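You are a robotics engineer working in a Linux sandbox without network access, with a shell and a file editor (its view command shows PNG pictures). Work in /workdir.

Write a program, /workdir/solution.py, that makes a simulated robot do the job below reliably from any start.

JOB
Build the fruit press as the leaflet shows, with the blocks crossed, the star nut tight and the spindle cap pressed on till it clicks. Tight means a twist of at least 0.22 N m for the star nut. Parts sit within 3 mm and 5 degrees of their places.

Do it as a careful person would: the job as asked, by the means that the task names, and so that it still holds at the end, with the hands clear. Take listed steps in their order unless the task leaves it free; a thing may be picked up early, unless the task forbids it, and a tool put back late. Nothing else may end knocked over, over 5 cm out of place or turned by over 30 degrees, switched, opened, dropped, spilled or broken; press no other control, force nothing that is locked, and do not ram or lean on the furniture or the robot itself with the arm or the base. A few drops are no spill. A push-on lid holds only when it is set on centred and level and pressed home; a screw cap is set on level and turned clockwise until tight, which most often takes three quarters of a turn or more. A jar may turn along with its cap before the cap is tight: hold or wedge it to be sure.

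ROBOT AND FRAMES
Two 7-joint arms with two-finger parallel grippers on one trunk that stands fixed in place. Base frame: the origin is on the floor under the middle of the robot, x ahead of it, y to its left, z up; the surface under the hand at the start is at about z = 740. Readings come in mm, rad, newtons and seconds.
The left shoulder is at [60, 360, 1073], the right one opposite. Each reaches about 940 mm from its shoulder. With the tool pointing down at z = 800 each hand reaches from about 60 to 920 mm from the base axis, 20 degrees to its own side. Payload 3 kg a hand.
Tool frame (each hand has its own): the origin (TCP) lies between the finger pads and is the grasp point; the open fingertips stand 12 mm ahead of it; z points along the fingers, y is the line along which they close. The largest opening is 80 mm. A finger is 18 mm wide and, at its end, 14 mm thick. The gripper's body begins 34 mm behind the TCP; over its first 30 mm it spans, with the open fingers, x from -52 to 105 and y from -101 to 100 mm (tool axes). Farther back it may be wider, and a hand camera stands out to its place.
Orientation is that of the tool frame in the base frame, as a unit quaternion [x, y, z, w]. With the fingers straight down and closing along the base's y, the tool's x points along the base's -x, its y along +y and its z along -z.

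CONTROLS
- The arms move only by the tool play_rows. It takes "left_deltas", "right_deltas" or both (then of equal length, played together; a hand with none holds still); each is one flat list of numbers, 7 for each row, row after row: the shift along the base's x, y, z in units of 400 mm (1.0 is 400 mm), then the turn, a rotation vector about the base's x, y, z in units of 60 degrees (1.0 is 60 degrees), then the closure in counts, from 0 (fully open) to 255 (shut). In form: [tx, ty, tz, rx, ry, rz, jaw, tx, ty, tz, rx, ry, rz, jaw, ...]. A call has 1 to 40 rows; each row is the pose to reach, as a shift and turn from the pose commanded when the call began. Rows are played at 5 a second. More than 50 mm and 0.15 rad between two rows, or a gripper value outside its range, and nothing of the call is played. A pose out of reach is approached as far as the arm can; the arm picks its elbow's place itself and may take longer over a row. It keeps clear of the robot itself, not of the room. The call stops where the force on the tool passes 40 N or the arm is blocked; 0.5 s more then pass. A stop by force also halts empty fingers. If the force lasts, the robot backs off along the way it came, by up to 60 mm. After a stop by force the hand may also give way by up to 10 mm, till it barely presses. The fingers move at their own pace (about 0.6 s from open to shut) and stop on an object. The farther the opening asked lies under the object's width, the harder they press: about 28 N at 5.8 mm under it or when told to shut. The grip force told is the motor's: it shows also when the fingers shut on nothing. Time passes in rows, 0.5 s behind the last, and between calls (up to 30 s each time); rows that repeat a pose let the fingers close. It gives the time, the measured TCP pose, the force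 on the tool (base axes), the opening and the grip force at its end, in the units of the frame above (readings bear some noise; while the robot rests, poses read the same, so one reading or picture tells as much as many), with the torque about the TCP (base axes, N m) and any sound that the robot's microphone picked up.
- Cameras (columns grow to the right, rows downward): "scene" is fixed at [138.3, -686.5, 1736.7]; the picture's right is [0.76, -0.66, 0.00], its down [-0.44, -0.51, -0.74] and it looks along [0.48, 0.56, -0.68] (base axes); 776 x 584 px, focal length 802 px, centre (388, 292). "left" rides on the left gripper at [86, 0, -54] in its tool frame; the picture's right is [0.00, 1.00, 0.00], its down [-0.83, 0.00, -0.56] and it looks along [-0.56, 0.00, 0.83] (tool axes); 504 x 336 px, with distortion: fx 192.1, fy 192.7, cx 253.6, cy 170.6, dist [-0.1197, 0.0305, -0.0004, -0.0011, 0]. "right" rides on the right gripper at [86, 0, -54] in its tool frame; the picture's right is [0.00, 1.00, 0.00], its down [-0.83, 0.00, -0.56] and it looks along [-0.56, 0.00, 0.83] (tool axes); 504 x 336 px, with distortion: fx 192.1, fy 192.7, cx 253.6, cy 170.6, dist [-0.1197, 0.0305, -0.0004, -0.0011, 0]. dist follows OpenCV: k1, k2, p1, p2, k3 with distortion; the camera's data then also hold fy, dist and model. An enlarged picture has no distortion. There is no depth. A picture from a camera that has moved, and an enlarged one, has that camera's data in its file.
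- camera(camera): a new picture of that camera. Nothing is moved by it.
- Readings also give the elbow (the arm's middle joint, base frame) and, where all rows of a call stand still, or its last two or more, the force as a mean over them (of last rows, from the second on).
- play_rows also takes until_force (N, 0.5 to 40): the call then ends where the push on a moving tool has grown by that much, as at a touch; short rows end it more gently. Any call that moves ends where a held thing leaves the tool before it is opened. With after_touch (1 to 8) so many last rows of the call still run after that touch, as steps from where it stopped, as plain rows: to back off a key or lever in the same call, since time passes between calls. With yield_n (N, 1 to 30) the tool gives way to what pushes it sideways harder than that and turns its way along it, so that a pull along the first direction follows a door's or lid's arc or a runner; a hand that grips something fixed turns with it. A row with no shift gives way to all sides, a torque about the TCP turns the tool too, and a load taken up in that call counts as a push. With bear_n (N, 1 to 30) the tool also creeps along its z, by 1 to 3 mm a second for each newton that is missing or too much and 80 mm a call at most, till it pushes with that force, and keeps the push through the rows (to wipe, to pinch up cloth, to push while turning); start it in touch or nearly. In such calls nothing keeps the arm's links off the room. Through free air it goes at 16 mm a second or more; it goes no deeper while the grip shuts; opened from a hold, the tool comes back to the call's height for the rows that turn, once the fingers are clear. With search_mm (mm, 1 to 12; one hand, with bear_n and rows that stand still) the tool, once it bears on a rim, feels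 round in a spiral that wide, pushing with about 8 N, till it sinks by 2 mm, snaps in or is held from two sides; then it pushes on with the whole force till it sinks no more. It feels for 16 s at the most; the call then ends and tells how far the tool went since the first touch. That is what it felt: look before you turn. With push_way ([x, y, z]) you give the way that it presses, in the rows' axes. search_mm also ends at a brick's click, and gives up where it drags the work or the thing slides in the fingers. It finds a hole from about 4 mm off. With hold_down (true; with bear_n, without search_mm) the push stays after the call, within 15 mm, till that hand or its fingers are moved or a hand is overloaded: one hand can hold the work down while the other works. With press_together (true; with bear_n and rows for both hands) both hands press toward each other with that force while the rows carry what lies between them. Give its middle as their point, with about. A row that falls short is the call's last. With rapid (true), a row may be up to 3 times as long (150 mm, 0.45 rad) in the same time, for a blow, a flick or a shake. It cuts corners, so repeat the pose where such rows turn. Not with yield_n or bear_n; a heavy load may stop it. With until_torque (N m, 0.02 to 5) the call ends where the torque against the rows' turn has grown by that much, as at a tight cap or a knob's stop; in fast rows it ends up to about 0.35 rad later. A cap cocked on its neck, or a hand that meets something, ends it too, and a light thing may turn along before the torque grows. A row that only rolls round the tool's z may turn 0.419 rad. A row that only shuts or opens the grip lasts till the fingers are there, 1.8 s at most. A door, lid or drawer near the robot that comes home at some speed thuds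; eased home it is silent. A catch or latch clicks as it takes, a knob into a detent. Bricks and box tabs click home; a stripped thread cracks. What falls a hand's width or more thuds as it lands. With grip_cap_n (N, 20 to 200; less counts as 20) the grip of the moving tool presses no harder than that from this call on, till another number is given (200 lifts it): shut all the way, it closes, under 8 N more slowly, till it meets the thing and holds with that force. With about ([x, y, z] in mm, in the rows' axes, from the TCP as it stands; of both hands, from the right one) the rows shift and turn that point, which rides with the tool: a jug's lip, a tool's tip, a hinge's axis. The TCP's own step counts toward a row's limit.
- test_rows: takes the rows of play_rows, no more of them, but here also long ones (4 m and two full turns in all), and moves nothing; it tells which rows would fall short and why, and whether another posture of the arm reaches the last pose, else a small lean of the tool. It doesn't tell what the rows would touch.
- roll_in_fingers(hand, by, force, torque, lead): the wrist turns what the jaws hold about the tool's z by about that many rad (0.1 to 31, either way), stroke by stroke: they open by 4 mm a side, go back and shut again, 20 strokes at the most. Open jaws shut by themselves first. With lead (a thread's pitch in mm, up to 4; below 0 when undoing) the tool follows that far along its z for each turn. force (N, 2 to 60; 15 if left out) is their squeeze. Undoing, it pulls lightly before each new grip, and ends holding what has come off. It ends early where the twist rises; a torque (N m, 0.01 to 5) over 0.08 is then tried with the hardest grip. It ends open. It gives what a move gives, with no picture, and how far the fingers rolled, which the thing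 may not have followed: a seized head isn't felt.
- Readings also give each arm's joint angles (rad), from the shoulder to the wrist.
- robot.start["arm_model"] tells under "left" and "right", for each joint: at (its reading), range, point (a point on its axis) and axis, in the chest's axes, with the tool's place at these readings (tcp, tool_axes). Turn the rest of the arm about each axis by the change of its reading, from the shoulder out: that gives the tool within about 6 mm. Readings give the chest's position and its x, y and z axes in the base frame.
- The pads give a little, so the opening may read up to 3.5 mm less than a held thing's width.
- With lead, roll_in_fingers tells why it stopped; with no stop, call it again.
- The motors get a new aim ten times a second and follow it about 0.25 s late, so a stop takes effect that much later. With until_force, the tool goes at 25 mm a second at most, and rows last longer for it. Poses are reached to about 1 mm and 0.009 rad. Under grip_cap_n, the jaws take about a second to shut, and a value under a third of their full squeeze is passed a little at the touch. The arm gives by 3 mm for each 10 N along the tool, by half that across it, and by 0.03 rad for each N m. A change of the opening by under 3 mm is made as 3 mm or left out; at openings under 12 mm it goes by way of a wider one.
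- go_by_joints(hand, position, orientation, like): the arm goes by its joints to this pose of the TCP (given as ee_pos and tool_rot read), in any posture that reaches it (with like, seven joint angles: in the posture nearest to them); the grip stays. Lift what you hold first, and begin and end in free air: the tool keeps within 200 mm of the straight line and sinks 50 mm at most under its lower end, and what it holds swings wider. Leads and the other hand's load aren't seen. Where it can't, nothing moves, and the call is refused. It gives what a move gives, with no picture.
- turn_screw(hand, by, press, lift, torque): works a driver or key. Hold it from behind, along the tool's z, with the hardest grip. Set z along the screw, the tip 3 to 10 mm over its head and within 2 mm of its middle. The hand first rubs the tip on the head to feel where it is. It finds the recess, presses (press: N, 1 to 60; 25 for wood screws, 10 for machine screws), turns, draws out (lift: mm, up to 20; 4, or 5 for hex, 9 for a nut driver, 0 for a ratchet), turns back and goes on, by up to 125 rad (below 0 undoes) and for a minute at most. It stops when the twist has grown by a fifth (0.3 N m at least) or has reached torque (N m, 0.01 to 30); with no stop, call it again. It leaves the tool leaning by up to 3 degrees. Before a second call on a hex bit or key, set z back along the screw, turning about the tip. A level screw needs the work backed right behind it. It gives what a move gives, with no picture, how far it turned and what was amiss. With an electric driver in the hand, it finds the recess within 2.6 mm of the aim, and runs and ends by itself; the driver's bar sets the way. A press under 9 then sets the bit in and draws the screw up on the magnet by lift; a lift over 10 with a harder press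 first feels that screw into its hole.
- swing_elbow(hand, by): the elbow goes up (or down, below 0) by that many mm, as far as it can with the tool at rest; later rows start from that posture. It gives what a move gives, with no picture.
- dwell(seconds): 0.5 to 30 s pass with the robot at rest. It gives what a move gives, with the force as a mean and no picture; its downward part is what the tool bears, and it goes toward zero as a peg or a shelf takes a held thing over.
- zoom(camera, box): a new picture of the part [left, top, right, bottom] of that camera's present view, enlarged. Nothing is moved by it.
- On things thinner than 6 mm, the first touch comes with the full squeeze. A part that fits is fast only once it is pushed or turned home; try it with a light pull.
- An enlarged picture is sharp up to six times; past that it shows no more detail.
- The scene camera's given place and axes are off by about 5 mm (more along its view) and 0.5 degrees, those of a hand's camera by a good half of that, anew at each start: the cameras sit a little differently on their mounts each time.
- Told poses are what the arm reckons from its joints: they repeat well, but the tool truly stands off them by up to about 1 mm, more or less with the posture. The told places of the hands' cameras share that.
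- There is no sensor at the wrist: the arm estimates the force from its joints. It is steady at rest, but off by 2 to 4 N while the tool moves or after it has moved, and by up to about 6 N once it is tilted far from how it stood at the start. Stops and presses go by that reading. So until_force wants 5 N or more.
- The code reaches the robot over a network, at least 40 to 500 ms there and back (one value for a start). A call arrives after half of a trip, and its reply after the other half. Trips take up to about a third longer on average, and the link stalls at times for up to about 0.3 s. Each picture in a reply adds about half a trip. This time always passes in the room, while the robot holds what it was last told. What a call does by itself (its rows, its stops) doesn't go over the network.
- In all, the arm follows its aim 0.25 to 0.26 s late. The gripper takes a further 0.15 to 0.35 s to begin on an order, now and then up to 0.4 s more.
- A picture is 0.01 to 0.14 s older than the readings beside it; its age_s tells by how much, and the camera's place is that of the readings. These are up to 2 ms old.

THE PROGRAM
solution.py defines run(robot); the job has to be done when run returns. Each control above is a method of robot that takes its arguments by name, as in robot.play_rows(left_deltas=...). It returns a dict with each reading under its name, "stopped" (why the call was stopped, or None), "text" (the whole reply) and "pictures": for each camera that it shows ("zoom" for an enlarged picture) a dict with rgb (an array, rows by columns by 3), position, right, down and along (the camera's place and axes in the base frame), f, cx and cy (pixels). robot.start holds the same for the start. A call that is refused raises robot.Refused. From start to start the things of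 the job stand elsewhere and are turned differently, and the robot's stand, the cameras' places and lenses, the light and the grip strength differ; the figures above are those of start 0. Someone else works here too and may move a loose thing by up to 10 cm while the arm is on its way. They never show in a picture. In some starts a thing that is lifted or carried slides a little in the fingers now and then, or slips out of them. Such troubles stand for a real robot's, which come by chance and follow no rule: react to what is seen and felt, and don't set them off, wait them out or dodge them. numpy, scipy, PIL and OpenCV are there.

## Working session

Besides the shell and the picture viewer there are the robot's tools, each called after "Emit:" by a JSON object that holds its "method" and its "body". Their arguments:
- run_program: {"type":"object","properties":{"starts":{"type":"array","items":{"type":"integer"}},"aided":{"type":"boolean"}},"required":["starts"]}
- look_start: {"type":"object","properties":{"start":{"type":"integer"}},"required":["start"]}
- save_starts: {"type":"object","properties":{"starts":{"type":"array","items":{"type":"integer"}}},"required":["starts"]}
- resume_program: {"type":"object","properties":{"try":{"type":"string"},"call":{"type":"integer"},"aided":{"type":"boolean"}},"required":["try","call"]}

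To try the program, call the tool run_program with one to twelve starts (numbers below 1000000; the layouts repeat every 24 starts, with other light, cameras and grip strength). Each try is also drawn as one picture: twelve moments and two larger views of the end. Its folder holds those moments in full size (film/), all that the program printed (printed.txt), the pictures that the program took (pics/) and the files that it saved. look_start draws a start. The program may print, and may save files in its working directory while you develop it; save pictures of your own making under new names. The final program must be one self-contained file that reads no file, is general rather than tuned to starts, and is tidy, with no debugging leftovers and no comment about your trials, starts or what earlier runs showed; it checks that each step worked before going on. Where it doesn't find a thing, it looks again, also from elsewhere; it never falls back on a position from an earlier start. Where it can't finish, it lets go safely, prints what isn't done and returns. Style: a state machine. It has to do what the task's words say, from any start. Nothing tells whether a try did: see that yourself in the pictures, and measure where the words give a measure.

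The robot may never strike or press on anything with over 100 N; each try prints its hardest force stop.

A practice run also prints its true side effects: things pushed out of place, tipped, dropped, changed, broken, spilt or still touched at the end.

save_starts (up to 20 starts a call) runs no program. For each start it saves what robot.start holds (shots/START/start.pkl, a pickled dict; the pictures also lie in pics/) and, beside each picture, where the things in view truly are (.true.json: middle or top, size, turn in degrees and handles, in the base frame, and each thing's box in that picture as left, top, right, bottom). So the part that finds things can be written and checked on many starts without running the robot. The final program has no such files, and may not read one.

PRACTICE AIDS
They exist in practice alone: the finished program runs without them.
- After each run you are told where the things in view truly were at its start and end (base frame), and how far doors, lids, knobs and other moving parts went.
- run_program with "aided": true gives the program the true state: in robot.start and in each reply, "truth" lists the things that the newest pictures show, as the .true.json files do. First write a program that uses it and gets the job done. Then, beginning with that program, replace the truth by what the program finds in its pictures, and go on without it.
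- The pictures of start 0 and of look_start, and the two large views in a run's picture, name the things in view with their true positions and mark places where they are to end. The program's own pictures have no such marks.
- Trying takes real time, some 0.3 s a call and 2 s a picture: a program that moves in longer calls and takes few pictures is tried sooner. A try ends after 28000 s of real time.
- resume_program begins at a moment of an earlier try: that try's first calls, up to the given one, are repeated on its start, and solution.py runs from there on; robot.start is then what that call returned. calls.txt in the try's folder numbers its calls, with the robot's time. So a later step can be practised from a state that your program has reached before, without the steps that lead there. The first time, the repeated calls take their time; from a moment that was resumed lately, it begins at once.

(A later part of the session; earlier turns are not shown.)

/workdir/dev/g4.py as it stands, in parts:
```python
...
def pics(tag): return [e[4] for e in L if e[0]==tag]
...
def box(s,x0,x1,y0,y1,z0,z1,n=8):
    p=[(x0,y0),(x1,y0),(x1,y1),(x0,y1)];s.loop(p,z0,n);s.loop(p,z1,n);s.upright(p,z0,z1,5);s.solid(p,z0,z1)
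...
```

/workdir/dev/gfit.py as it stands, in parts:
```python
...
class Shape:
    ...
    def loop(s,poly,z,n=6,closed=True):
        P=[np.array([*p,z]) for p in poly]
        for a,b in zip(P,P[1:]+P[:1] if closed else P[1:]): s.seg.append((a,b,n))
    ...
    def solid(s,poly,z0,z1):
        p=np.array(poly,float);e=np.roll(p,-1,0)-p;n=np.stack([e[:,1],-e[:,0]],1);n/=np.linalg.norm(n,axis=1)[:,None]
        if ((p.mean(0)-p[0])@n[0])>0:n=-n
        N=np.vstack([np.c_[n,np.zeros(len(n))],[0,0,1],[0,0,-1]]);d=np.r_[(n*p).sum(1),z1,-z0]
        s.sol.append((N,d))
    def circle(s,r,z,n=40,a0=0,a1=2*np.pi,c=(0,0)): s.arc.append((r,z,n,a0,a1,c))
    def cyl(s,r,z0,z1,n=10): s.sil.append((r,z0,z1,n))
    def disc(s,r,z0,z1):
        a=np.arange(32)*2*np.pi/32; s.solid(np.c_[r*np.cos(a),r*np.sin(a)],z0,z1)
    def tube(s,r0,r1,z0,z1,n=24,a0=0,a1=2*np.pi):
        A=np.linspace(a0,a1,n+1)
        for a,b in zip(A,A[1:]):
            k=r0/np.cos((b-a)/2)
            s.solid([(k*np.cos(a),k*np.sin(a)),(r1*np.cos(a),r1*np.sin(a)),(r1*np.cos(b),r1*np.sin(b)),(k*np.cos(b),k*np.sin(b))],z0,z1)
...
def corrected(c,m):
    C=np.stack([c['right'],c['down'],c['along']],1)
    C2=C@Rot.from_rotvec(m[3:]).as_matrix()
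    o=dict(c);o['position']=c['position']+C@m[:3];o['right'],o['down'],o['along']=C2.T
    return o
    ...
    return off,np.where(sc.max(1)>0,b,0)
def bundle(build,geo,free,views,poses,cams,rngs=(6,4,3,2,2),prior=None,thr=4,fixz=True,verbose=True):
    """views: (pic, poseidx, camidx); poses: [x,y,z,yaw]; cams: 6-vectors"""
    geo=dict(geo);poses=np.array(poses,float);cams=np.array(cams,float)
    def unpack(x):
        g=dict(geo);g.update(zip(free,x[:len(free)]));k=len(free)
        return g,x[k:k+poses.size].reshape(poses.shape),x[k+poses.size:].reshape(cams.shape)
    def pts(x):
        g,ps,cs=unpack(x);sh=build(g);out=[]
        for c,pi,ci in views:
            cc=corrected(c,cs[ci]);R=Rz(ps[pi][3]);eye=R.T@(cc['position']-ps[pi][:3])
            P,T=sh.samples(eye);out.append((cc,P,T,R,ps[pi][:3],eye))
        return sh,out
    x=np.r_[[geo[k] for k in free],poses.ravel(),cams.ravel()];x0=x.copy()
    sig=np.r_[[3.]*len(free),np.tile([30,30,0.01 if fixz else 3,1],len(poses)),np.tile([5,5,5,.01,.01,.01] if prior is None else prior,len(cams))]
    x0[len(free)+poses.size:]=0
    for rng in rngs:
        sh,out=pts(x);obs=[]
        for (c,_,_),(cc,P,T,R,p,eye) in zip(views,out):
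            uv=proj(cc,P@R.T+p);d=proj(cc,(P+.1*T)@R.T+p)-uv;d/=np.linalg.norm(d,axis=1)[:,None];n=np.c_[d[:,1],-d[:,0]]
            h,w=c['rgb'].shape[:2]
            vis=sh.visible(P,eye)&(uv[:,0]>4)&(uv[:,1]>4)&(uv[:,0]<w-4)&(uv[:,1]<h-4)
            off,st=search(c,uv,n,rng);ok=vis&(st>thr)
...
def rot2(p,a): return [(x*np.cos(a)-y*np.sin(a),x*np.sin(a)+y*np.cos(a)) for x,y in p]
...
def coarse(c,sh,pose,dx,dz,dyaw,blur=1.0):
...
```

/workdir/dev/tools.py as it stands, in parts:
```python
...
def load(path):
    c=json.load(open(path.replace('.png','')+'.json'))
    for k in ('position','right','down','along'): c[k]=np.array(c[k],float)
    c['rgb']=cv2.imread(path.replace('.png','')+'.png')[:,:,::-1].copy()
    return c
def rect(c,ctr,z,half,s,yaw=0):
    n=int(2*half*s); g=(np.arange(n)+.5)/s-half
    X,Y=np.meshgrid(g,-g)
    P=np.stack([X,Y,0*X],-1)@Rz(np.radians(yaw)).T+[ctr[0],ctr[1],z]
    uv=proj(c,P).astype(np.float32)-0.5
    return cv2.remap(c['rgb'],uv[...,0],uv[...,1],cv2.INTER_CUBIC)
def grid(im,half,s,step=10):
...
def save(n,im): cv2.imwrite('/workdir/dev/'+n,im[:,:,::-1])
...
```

View /workdir/dev/m.png

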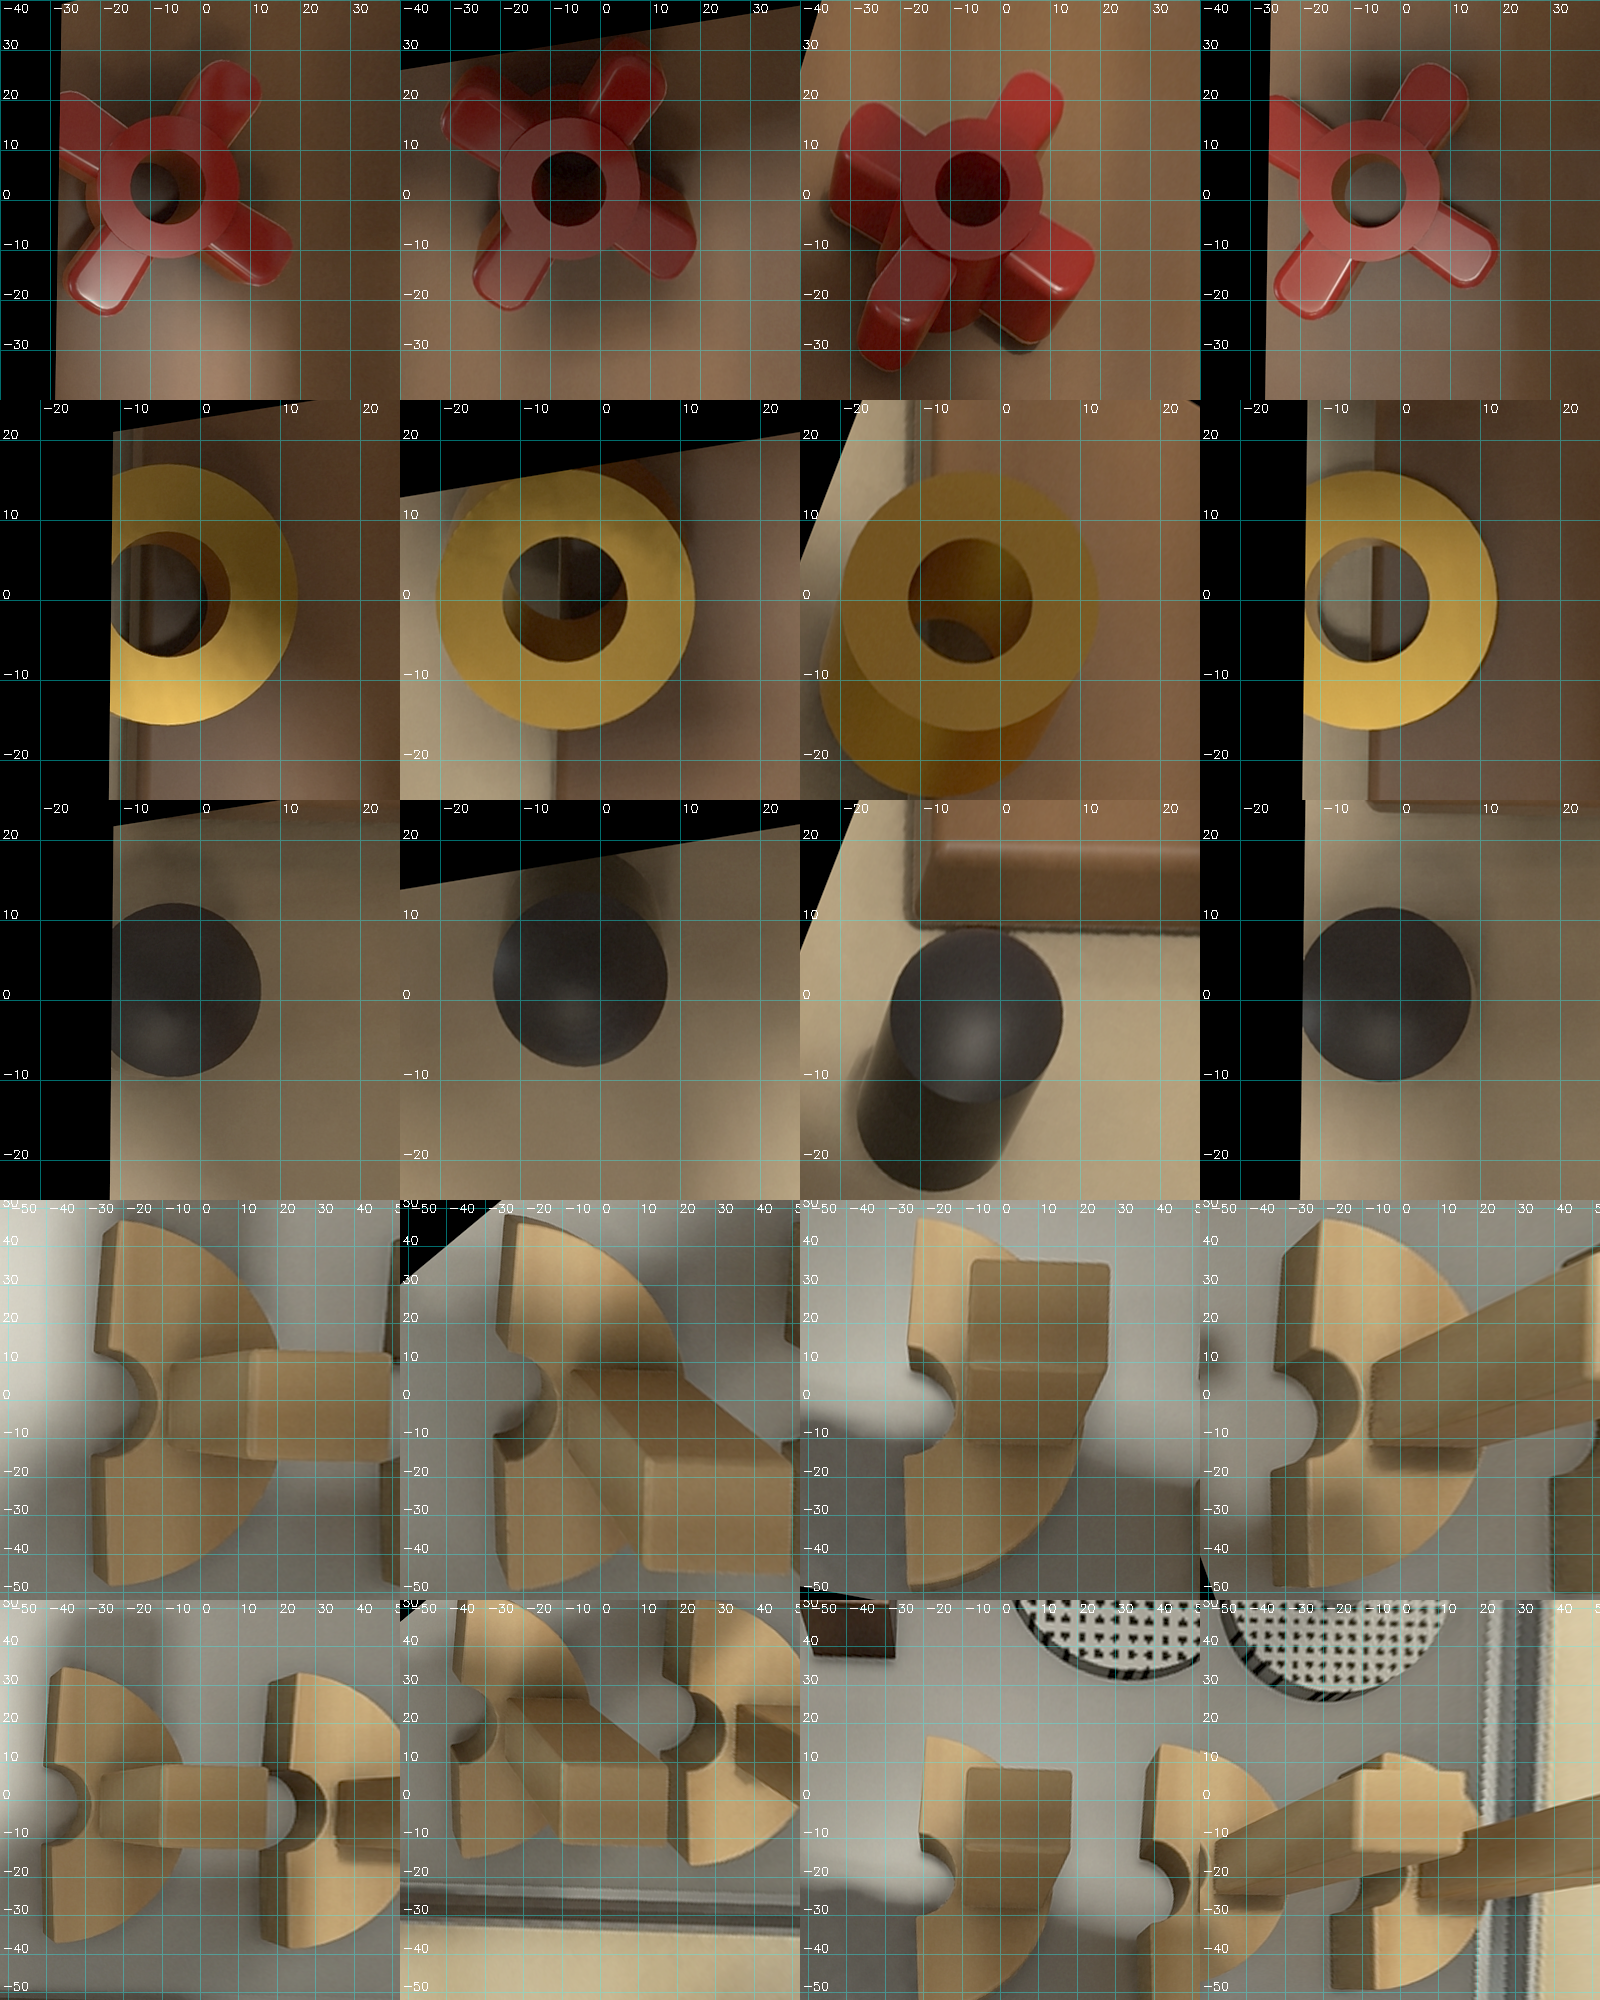

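```bash
cd /workdir/dev; export OMP_NUM_THREADS=1 OPENBLAS_NUM_THREADS=1; cat > g5.py <<'EOF'
from g4 import *
cl,cr=pickle.load(open('g4.pkl','rb'))
def washer(g):
    s=Shape()
    for z in (0,g['h']): s.circle(g['ro'],z,40);s.circle(g['ri'],z,24)
    s.cyl(g['ro'],0,g['h'],4);s.tube(g['ri'],g['ro'],0,g['h']);return s
def cap(g):
    s=Shape()
    for z in (0,g['h']): s.circle(g['ro'],z,40)
    s.cyl(g['ro'],0,g['h'],6);s.disc(g['ro'],0,g['h']);return s
def nut(g):
    s=Shape()
    for z in (0,g['h']): s.circle(g['ro'],z,40);s.circle(g['ri'],z,24)
    s.tube(g['ri'],g['ro'],0,g['h'])
    for k in range(4):
        a=k*np.pi/2;w,l,c=g['w'],g['l'],g['c']
        for z in (g['a0'],g['a1']):
            s.loop(rot2([(13,-w),(l-c,-w)],a),z,5,False);s.loop(rot2([(13,w),(l-c,w)],a),z,5,False);s.loop(rot2([(l,c-w),(l,w-c)],a),z,3,False)
            for sg in (1,-1):
                s.circle(c,z,3,a+min(0,sg*np.pi/2),a+max(0,sg*np.pi/2),rot2([(l-c,sg*(w-c))],a)[0])
        s.solid(rot2([(10,-w),(l-c/2,-w),(l,c/2-w),(l,w-c/2),(l-c/2,w),(10,w)],a),g['a0'],g['a1'])
    return s
def half(g):
    s=Shape();R,r,e,t=g['R'],g['r'],g['e'],g['t']
    for z in (0,t):
        s.circle(R,z,40,.03,np.pi-.03);s.circle(r,z,14,.1,np.pi-.1)
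        s.loop([(r,e),(R,e)],z,8,False);s.loop([(-r,e),(-R,e)],z,8,False)
    s.tube(r,R,0,t,16,.04,np.pi-.04);box(s,-g['w'],g['w'],g['y0'],g['y1'],t,g['h']);return s
def drain(g):
    s=Shape()
    for z in (0,g['t']): s.circle(g['R'],z,60)
    s.circle(g['ro'],g['h'],30);s.circle(g['ri'],g['h'],24);s.circle(g['ro'],g['t'],30);s.cyl(g['ro'],g['t'],g['h'],5)
    s.disc(g['R'],0,g['t']);s.tube(g['ri'],g['ro'],0,g['h']);return s
o=[]
for tag,f,g,free,pose,m in (
    ('washer',washer,dict(ro=16,ri=7.8,h=10),'ro ri h',[581,492,750,0],cl),
    ('cap',cap,dict(ro=11.2,h=14),'ro h',[583,285,740,0],cl),
    ('nut',nut,dict(ro=14,ri=7.4,h=18,w=6,l=28,c=4,a0=2,a1=17),'ro ri h w l c a0 a1',[626,404,750,np.radians(58)],cl),
    ('half',half,dict(R=47.5,r=14,e=.5,t=10,w=11,y0=16,y1=44,h=46),'r e t w y0 y1 R',[735,-163,744,np.radians(-92)],cr),
    ('drain',drain,dict(R=46.5,t=4,ro=12,ri=7.7,h=19),'t ro ri R',[814,-37,744,0],cr)):
    C=[corrected(c,m) for c in pics(tag)]
    ps=[coarse(c,f(g),pose,np.arange(-3,3.1,.25),[0],[0] if tag!='nut' else np.radians([-3,0,3]),2)[1] for c in C]
    print(tag)
    g,ps,cs,ims=bundle(f,g,free.split(),[(c,k,0) for k,c in enumerate(C)],ps,[[0]*6],rngs=(8,6,4,3),prior=[1e-4]*6,thr=2)
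    o.append(np.hstack([cv2.resize(i,(500,330),interpolation=cv2.INTER_AREA) for i in ims]))
save('m.png',(255*(np.vstack(o)/255.)**.7).astype(np.uint8))
EOF
time python3 g5.py | grep -v '^rng\|^\[\[ *-\?0'
```

```text
washer
{'ro': (16.27, 0.01), 'ri': (7.91, 0.01), 'h': (10.07, 0.06)}
[[ 5.80970e+02  4.92677e+02  7.50002e+02 -1.36000e-01]
 [ 5.80637e+02  4.91681e+02  7.50001e+02 -7.30000e-02]
 [ 5.81230e+02  4.91824e+02  7.49998e+02  1.36000e-01]
 [ 5.80901e+02  4.91962e+02  7.49999e+02  1.30000e-02]]
cap
{'ro': (11.1, 0.01), 'h': (14.1, 0.05)}
[[ 5.83530e+02  2.85549e+02  7.40001e+02 -7.10000e-02]
 [ 5.83548e+02  2.85092e+02  7.40000e+02 -5.60000e-02]
 [ 5.84227e+02  2.84867e+02  7.39999e+02  2.80000e-02]
 [ 5.83688e+02  2.84866e+02  7.40000e+02  2.30000e-02]]
nut
{'ro': (14.18, 0.02), 'ri': (7.51, 0.01), 'h': (18.22, 0.09), 'w': (6.32, 0.01), 'l': (29.1, 0.03), 'c': (4.68, 0.08), 'a0': (3.88, 0.12), 'a1': (15.96, 0.1)}
[[625.541 404.566 750.003   0.981]
 [625.805 404.308 749.999   0.984]
 [626.439 403.953 750.      0.982]
 [625.813 403.864 749.999   0.99 ]]
half
{'r': (14.14, 0.05), 'e': (1.84, 0.07), 't': (11.93, 0.07), 'w': (10.58, 0.03), 'y0': (15.98, 0.07), 'y1': (43.57, 0.07), 'R': (47.16, 0.04)}
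[[ 733.961 -162.802  744.      -1.604]
 [ 734.115 -162.607  744.      -1.601]
 [ 734.894 -163.298  744.      -1.608]
 [ 733.612 -163.545  743.997   -1.609]]
drain
{'t': (1.65, 0.08), 'ro': (12.56, 0.02), 'ri': (7.7, 0.02), 'R': (52.67, 0.06)}
[[ 8.12895e+02 -3.81960e+01  7.44000e+02  5.00000e-03]
 [ 8.13143e+02 -3.77460e+01  7.44000e+02 -9.00000e-03]
 [ 8.12967e+02 -3.80630e+01  7.44000e+02 -2.00000e-02]
 [ 8.12186e+02 -3.86010e+01  7.44000e+02  1.10000e-02]]
real	0m2.510s
user	0m2.360s
sys	0m0.184s
```

View /workdir/dev/m.png

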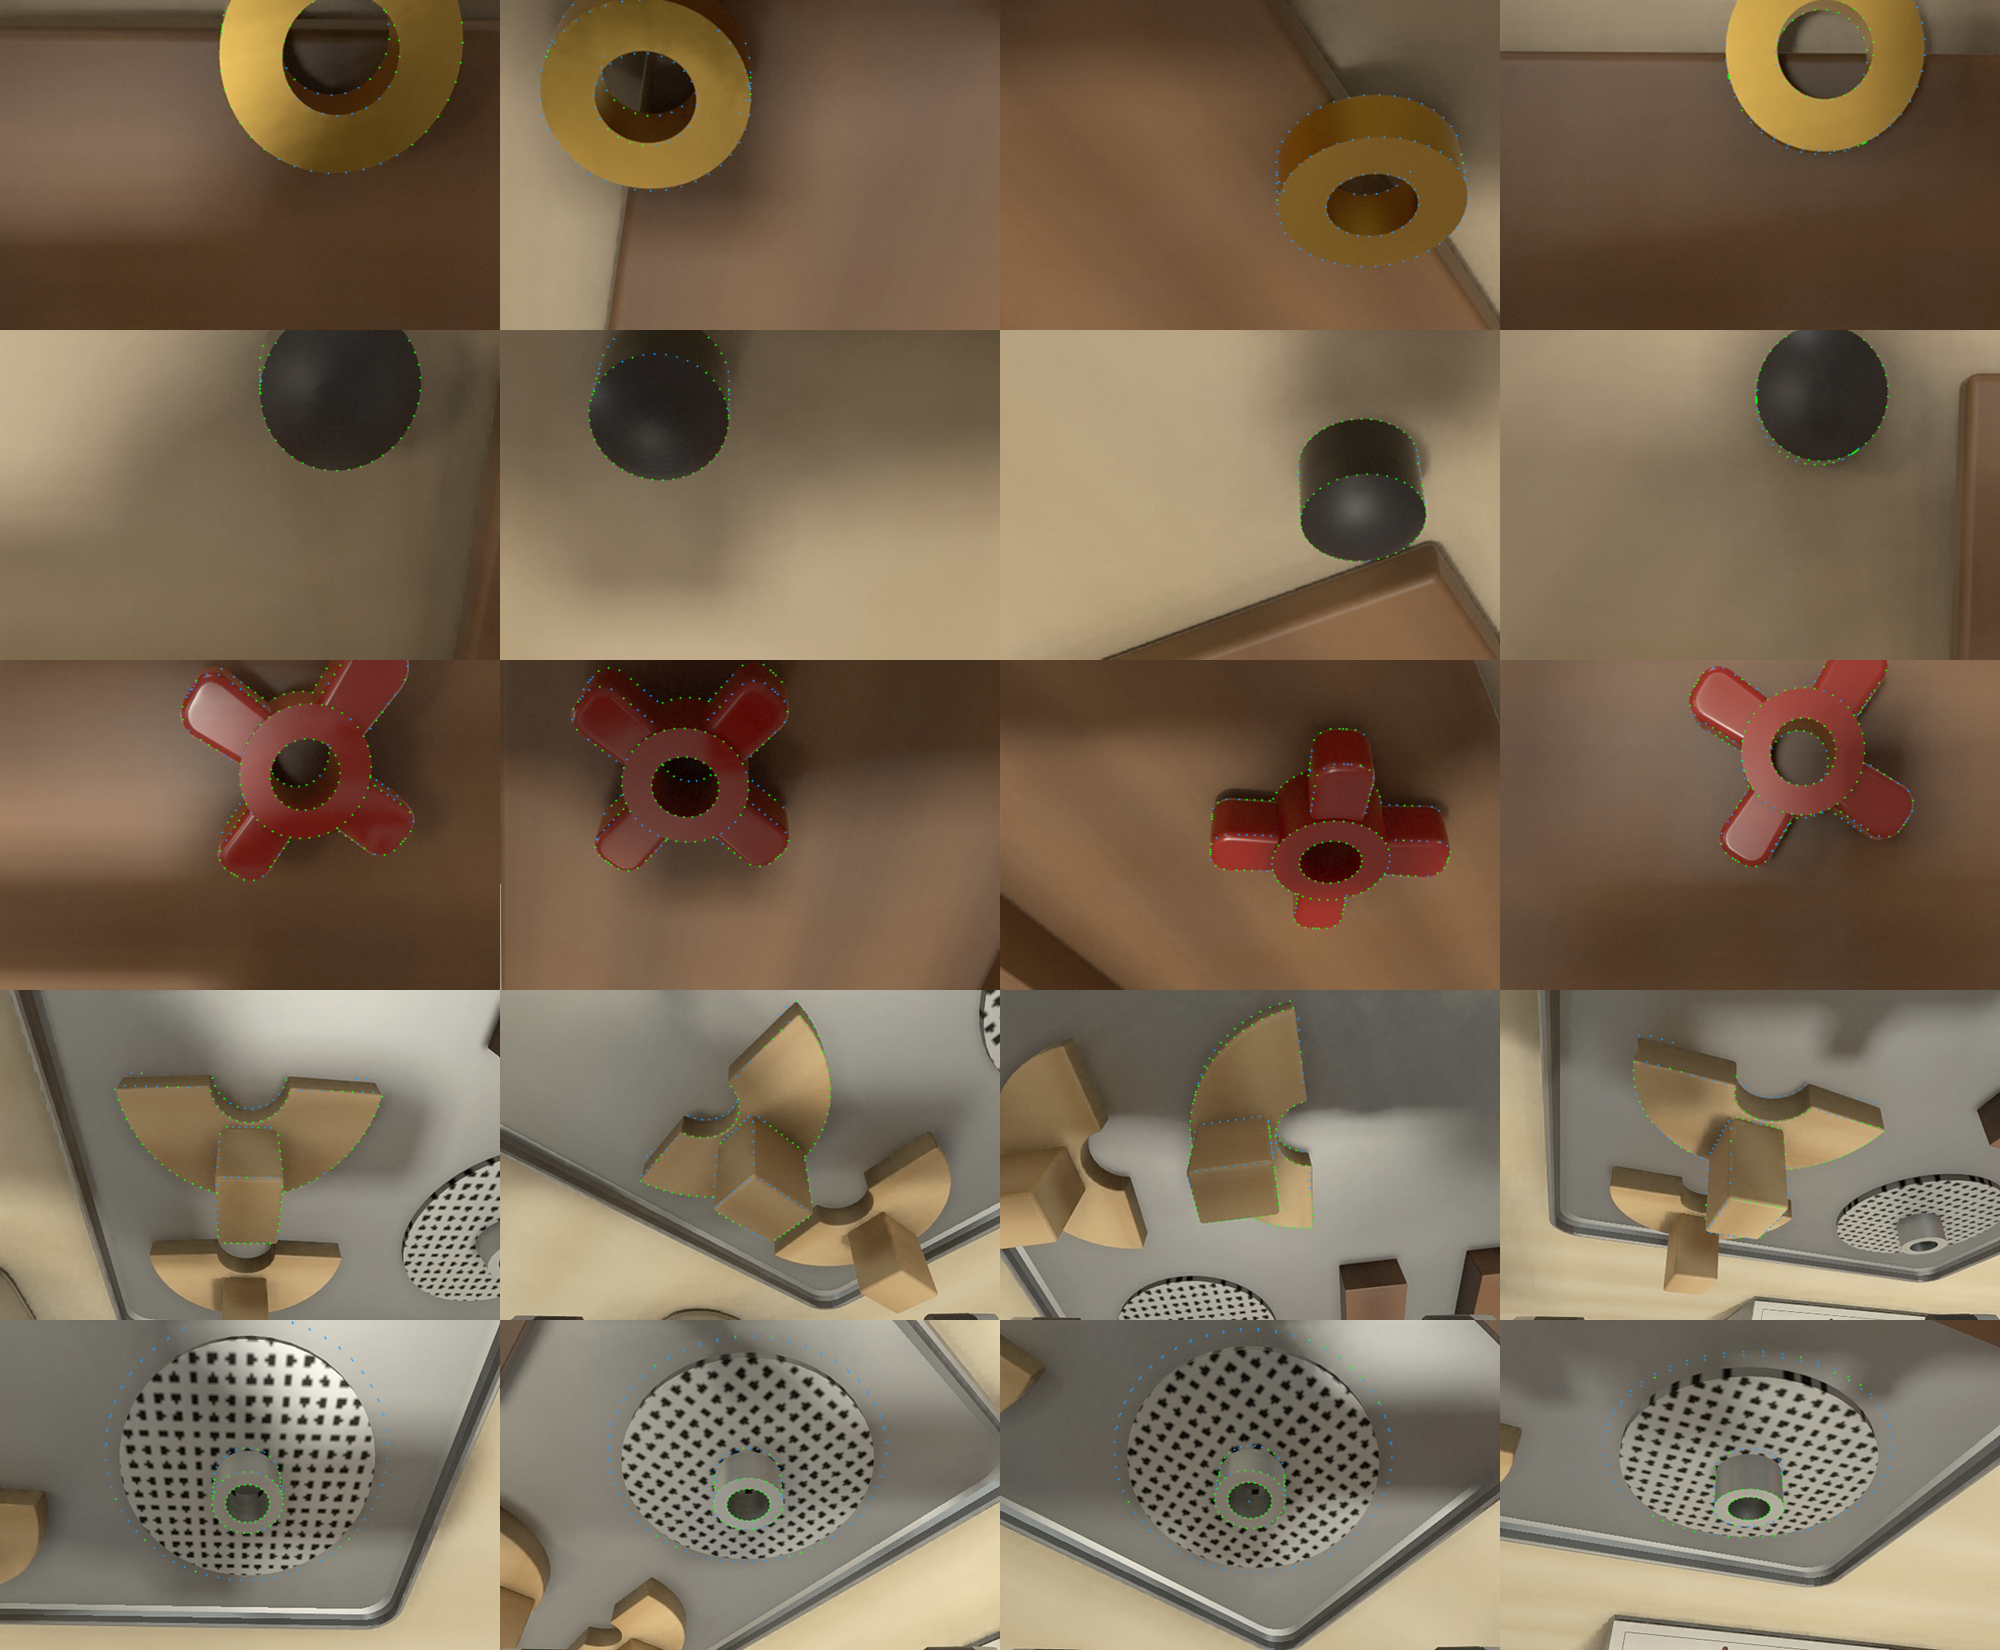

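```bash
cd /workdir/dev; export OMP_NUM_THREADS=1 OPENBLAS_NUM_THREADS=1; sed -i 's/fixz=True,verbose=True)/fixz=True,verbose=True,sy=1)/; s/0.01 if fixz else 3,1\]/0.01 if fixz else 3,sy]/' gfit.py; sed -i "s/thr=2)/thr=2,sy=1 if tag in ('nut','half') else 1e-5)/; s/rngs=(8,6,4,3),/rngs=(6,4,3,2),/" g5.py; python3 g5.py | grep -v '^rng\|^\[\[ *-\?0\|^ \[\|^\[\['; python3 - <<'EOF'
from g4 import *
cl,cr=pickle.load(open('g4.pkl','rb'))
C=[corrected(c,cl) for c in pics('stave')]
o=[grid(rect(c,[745,390],830,20,11),20,11,2) for c in C]
c=load('/workdir/runs/002_start0/pics/007_zoom')
c2=load('/workdir/runs/003_start4/pics/013_zoom')
save('m.png',(255*(np.vstack([np.hstack(o),np.hstack([grid(rect(c2,[733,107.4],z,130,880/260,-92),130,880/260) for z in (795,742)])])/255.)**.6).astype(np.uint8))
EOF
```

```text
washer
{'ro': (16.2, 0.01), 'ri': (7.83, 0.01), 'h': (10.1, 0.04)}
cap
{'ro': (11.11, 0.01), 'h': (14.09, 0.05)}
nut
{'ro': (14.18, 0.02), 'ri': (7.51, 0.01), 'h': (18.19, 0.1), 'w': (6.22, 0.02), 'l': (28.92, 0.03), 'c': (4.48, 0.09), 'a0': (3.65, 0.12), 'a1': (16.17, 0.1)}
half
{'r': (14.12, 0.05), 'e': (1.75, 0.08), 't': (11.67, 0.08), 'w': (10.48, 0.04), 'y0': (16.16, 0.08), 'y1': (43.57, 0.09), 'R': (47.25, 0.05)}
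drain
{'t': (3.94, 0.04), 'ro': (12.51, 0.02), 'ri': (7.68, 0.02), 'R': (47.36, 0.02)}
```

View /workdir/dev/m.png

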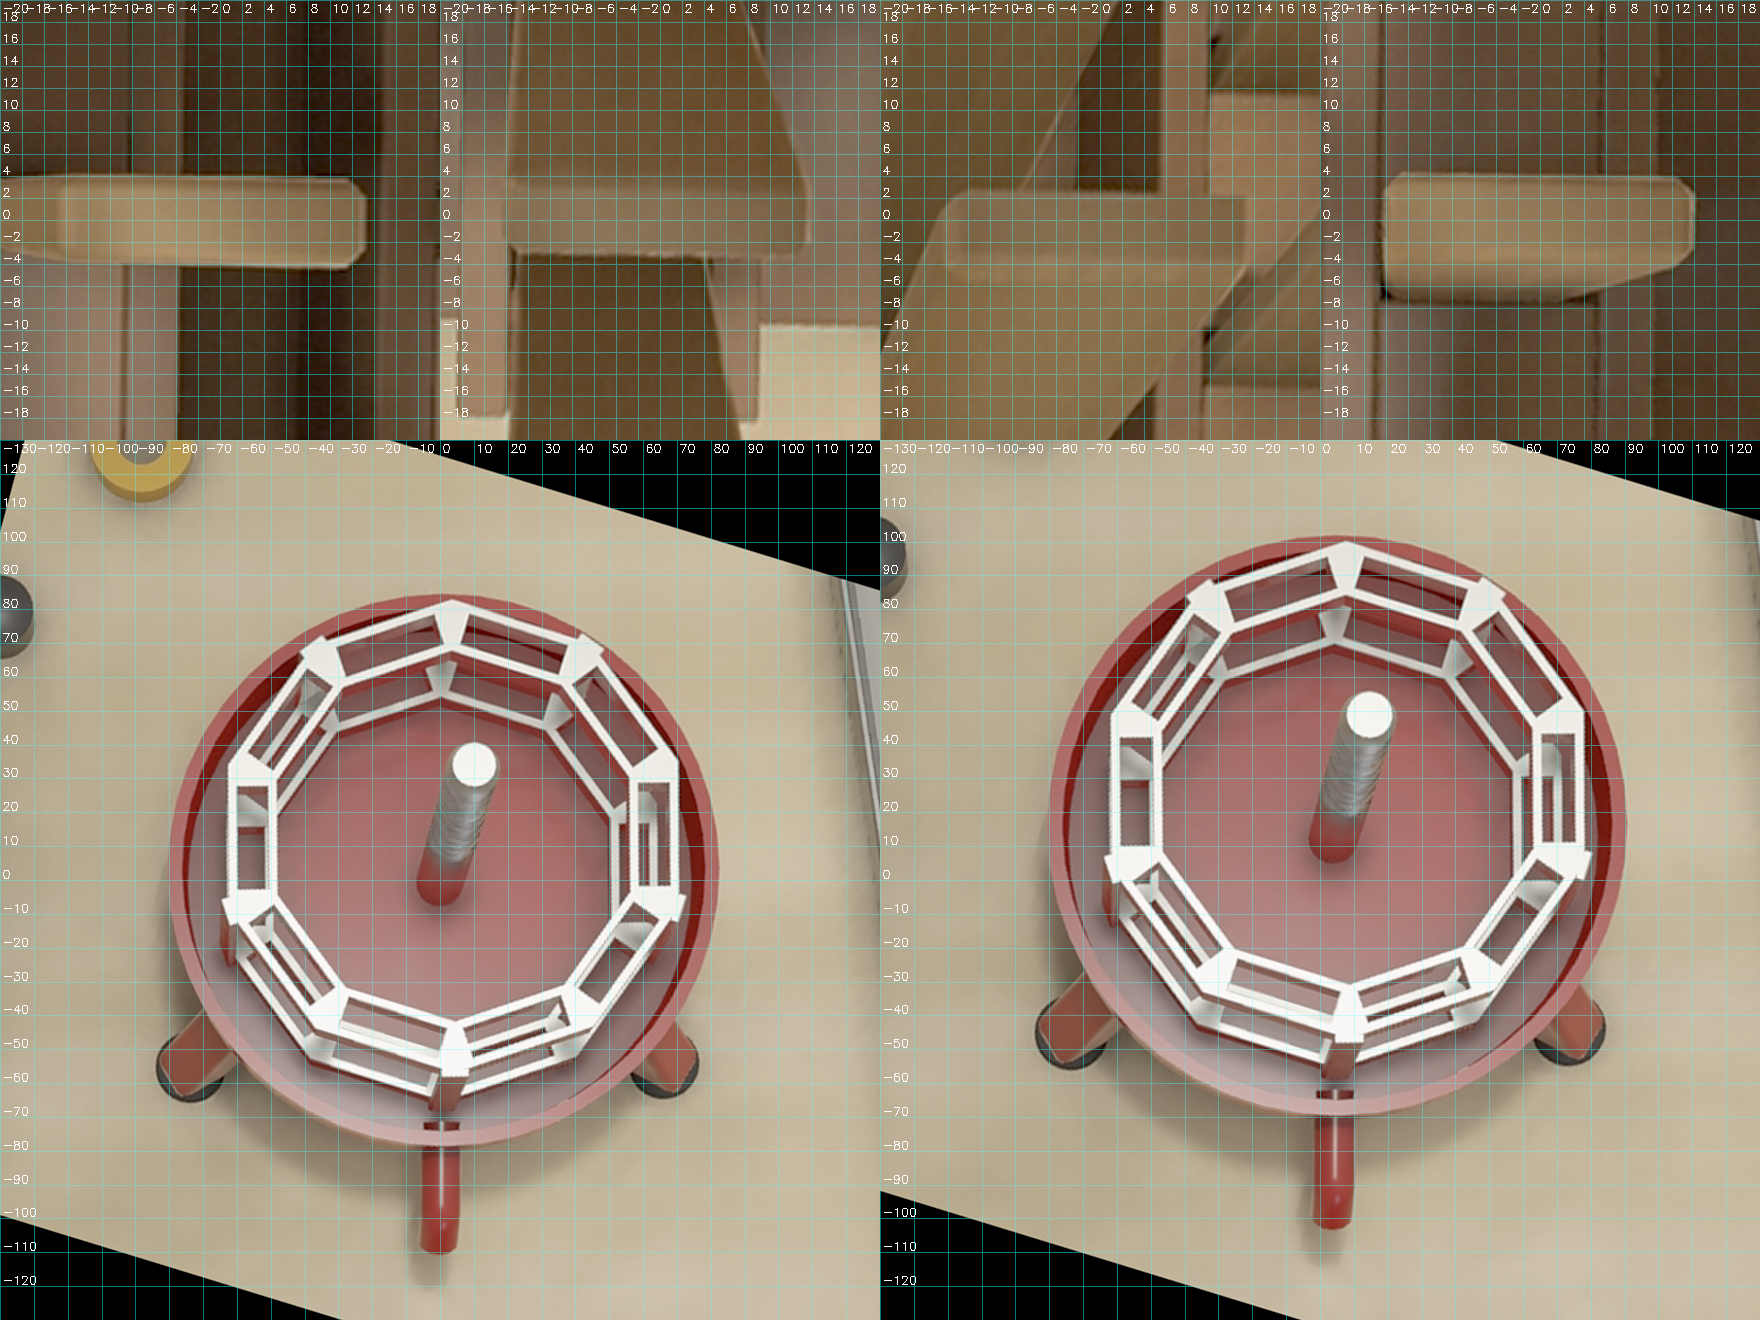

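```bash
cd /workdir; ls; ls dev runs; cat dev/base.py; cat dev/tools.py
```

```text
dev
pics
runs
shots
solution.py
start0
dev:
base.py
e1.py
e2.py
e3.py
g1.pkl
g1.py
g2.pkl
g2.py
g3.py
g4.pkl
g4.py
g5.py
gfit.py
leaf.png
m.png
m2.png
mont.py
stitch.py
tools.py

runs:
002_start0
003_start4
004_start4
005_start3
006_start1
007_start6
import numpy as np, cv2, pickle, time
from scipy.spatial.transform import Rotation as Rot
def Rz(a): return Rot.from_rotvec([0,0,a]).as_matrix()
def Ry(a): return Rot.from_rotvec([0,a,0]).as_matrix()
def Rx(a): return Rot.from_rotvec([a,0,0]).as_matrix()
DOWN=np.diag([-1.,1,-1])
def down(yaw=0,tilt=0,roll=0): return Rz(np.radians(yaw))@DOWN@Ry(np.radians(tilt))@Rx(np.radians(roll))
class Arm:
    def __init__(s,robot,name):
        s.r=robot;s.n=name;s.read(robot.start);s.cp=s.p.copy();s.cR=s.R.copy();s.jaw=0
    def read(s,r):
        s.last=r
        s.p=np.array(r[s.n+'_ee_pos']);s.R=Rot.from_quat(r[s.n+'_tool_rot']).as_matrix()
    def rows(s,p,R,jaw,step=40,ang=0.14,hold=0):
        d=np.array(p,float)-s.cp; w=Rot.from_matrix(R@s.cR.T).as_rotvec()
        n=max(1,int(np.ceil(max(np.linalg.norm(d)/step,np.linalg.norm(w)/ang))))
        out=[]
        for k in list(range(1,n+1))+[n]*hold:
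            out+=list(d*k/n/400)+list(w*k/n/(np.pi/3))+[jaw]
        return [float(x) for x in out]
    def move(s,p=None,R=None,jaw=None,step=40,ang=0.14,hold=0,quiet=False,**kw):
        p=s.cp if p is None else np.array(p,float);R=s.cR if R is None else R
        if jaw is not None:s.jaw=jaw
        t=time.time()
        r=s.r.play_rows(**{s.n+'_deltas':s.rows(p,R,s.jaw,step,ang,hold)},**kw)
        s.read(r)
        e=s.p-p; ew=Rot.from_matrix(s.R@R.T).as_rotvec()
        if not quiet: print(s.n,'->',np.round(p,1),'err',np.round(e,2),np.round(ew,4),'F',r[s.n+'_contact_force'],'w',r[s.n+'_grip_width'],r['stopped'],'q',r[s.n+'_joint angles'],'t',r['t'],'real %.1f'%(time.time()-t),list(r.get('pictures',{})))
        if r['stopped'] or np.linalg.norm(e)>4 or np.linalg.norm(ew)>.03: print(r['text'][:300]); s.cp=s.p.copy();s.cR=s.R.copy()
        else: s.cp=p.copy();s.cR=R.copy()
        return r
def proj(c,P):
    d=np.asarray(P,float)-c['position'];z=d@c['along'];x=d@c['right']/z;y=d@c['down']/z
    if 'dist' in c:
        k1,k2,p1,p2,k3=c['dist'];r2=x*x+y*y;g=1+k1*r2+k2*r2*r2+k3*r2**3
        x,y=x*g+2*p1*x*y+p2*(r2+2*x*x),y*g+p1*(r2+2*y*y)+2*p2*x*y
    return np.stack([c['f']*x+c['cx'],c.get('fy',c['f'])*y+c['cy']],-1)
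import json,cv2,numpy as np,pickle,sys
sys.path.insert(0,'/workdir/dev')
from base import *
def load(path):
    c=json.load(open(path.replace('.png','')+'.json'))
    for k in ('position','right','down','along'): c[k]=np.array(c[k],float)
    c['rgb']=cv2.imread(path.replace('.png','')+'.png')[:,:,::-1].copy()
    return c
def rect(c,ctr,z,half,s,yaw=0):
    n=int(2*half*s); g=(np.arange(n)+.5)/s-half
    X,Y=np.meshgrid(g,-g)
    P=np.stack([X,Y,0*X],-1)@Rz(np.radians(yaw)).T+[ctr[0],ctr[1],z]
    uv=proj(c,P).astype(np.float32)-0.5
    return cv2.remap(c['rgb'],uv[...,0],uv[...,1],cv2.INTER_CUBIC)
def grid(im,half,s,step=10):
    im=im.copy();o=im.copy()
    for v in np.arange(-int(half/step)*step,half,step):
        p=int(round((v+half)*s))
        cv2.line(o,(p,0),(p,im.shape[0]),(0,255,255),1);cv2.line(o,(0,p),(im.shape[1],p),(0,255,255),1)
    im=cv2.addWeighted(im,.7,o,.3,0)
    for v in np.arange(-int(half/step)*step,half,step):
        p=int(round((v+half)*s))
        cv2.putText(im,str(int(v)),(p+2,12),0,.4,(255,255,255),1);cv2.putText(im,str(int(-v)),(2,p-2),0,.4,(255,255,255),1)
    return im
def save(n,im): cv2.imwrite('/workdir/dev/'+n,im[:,:,::-1])
def tri(obs):
    A=np.zeros((3,3));b=np.zeros(3)
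    for c,u,v in obs:
        d=c['along']+c['right']*(u-c['cx'])/c['f']+c['down']*(v-c['cy'])/c['f'];d/=np.linalg.norm(d)
        M=np.eye(3)-np.outer(d,d);A+=M;b+=M@c['position']
    return np.linalg.solve(A,b)
```

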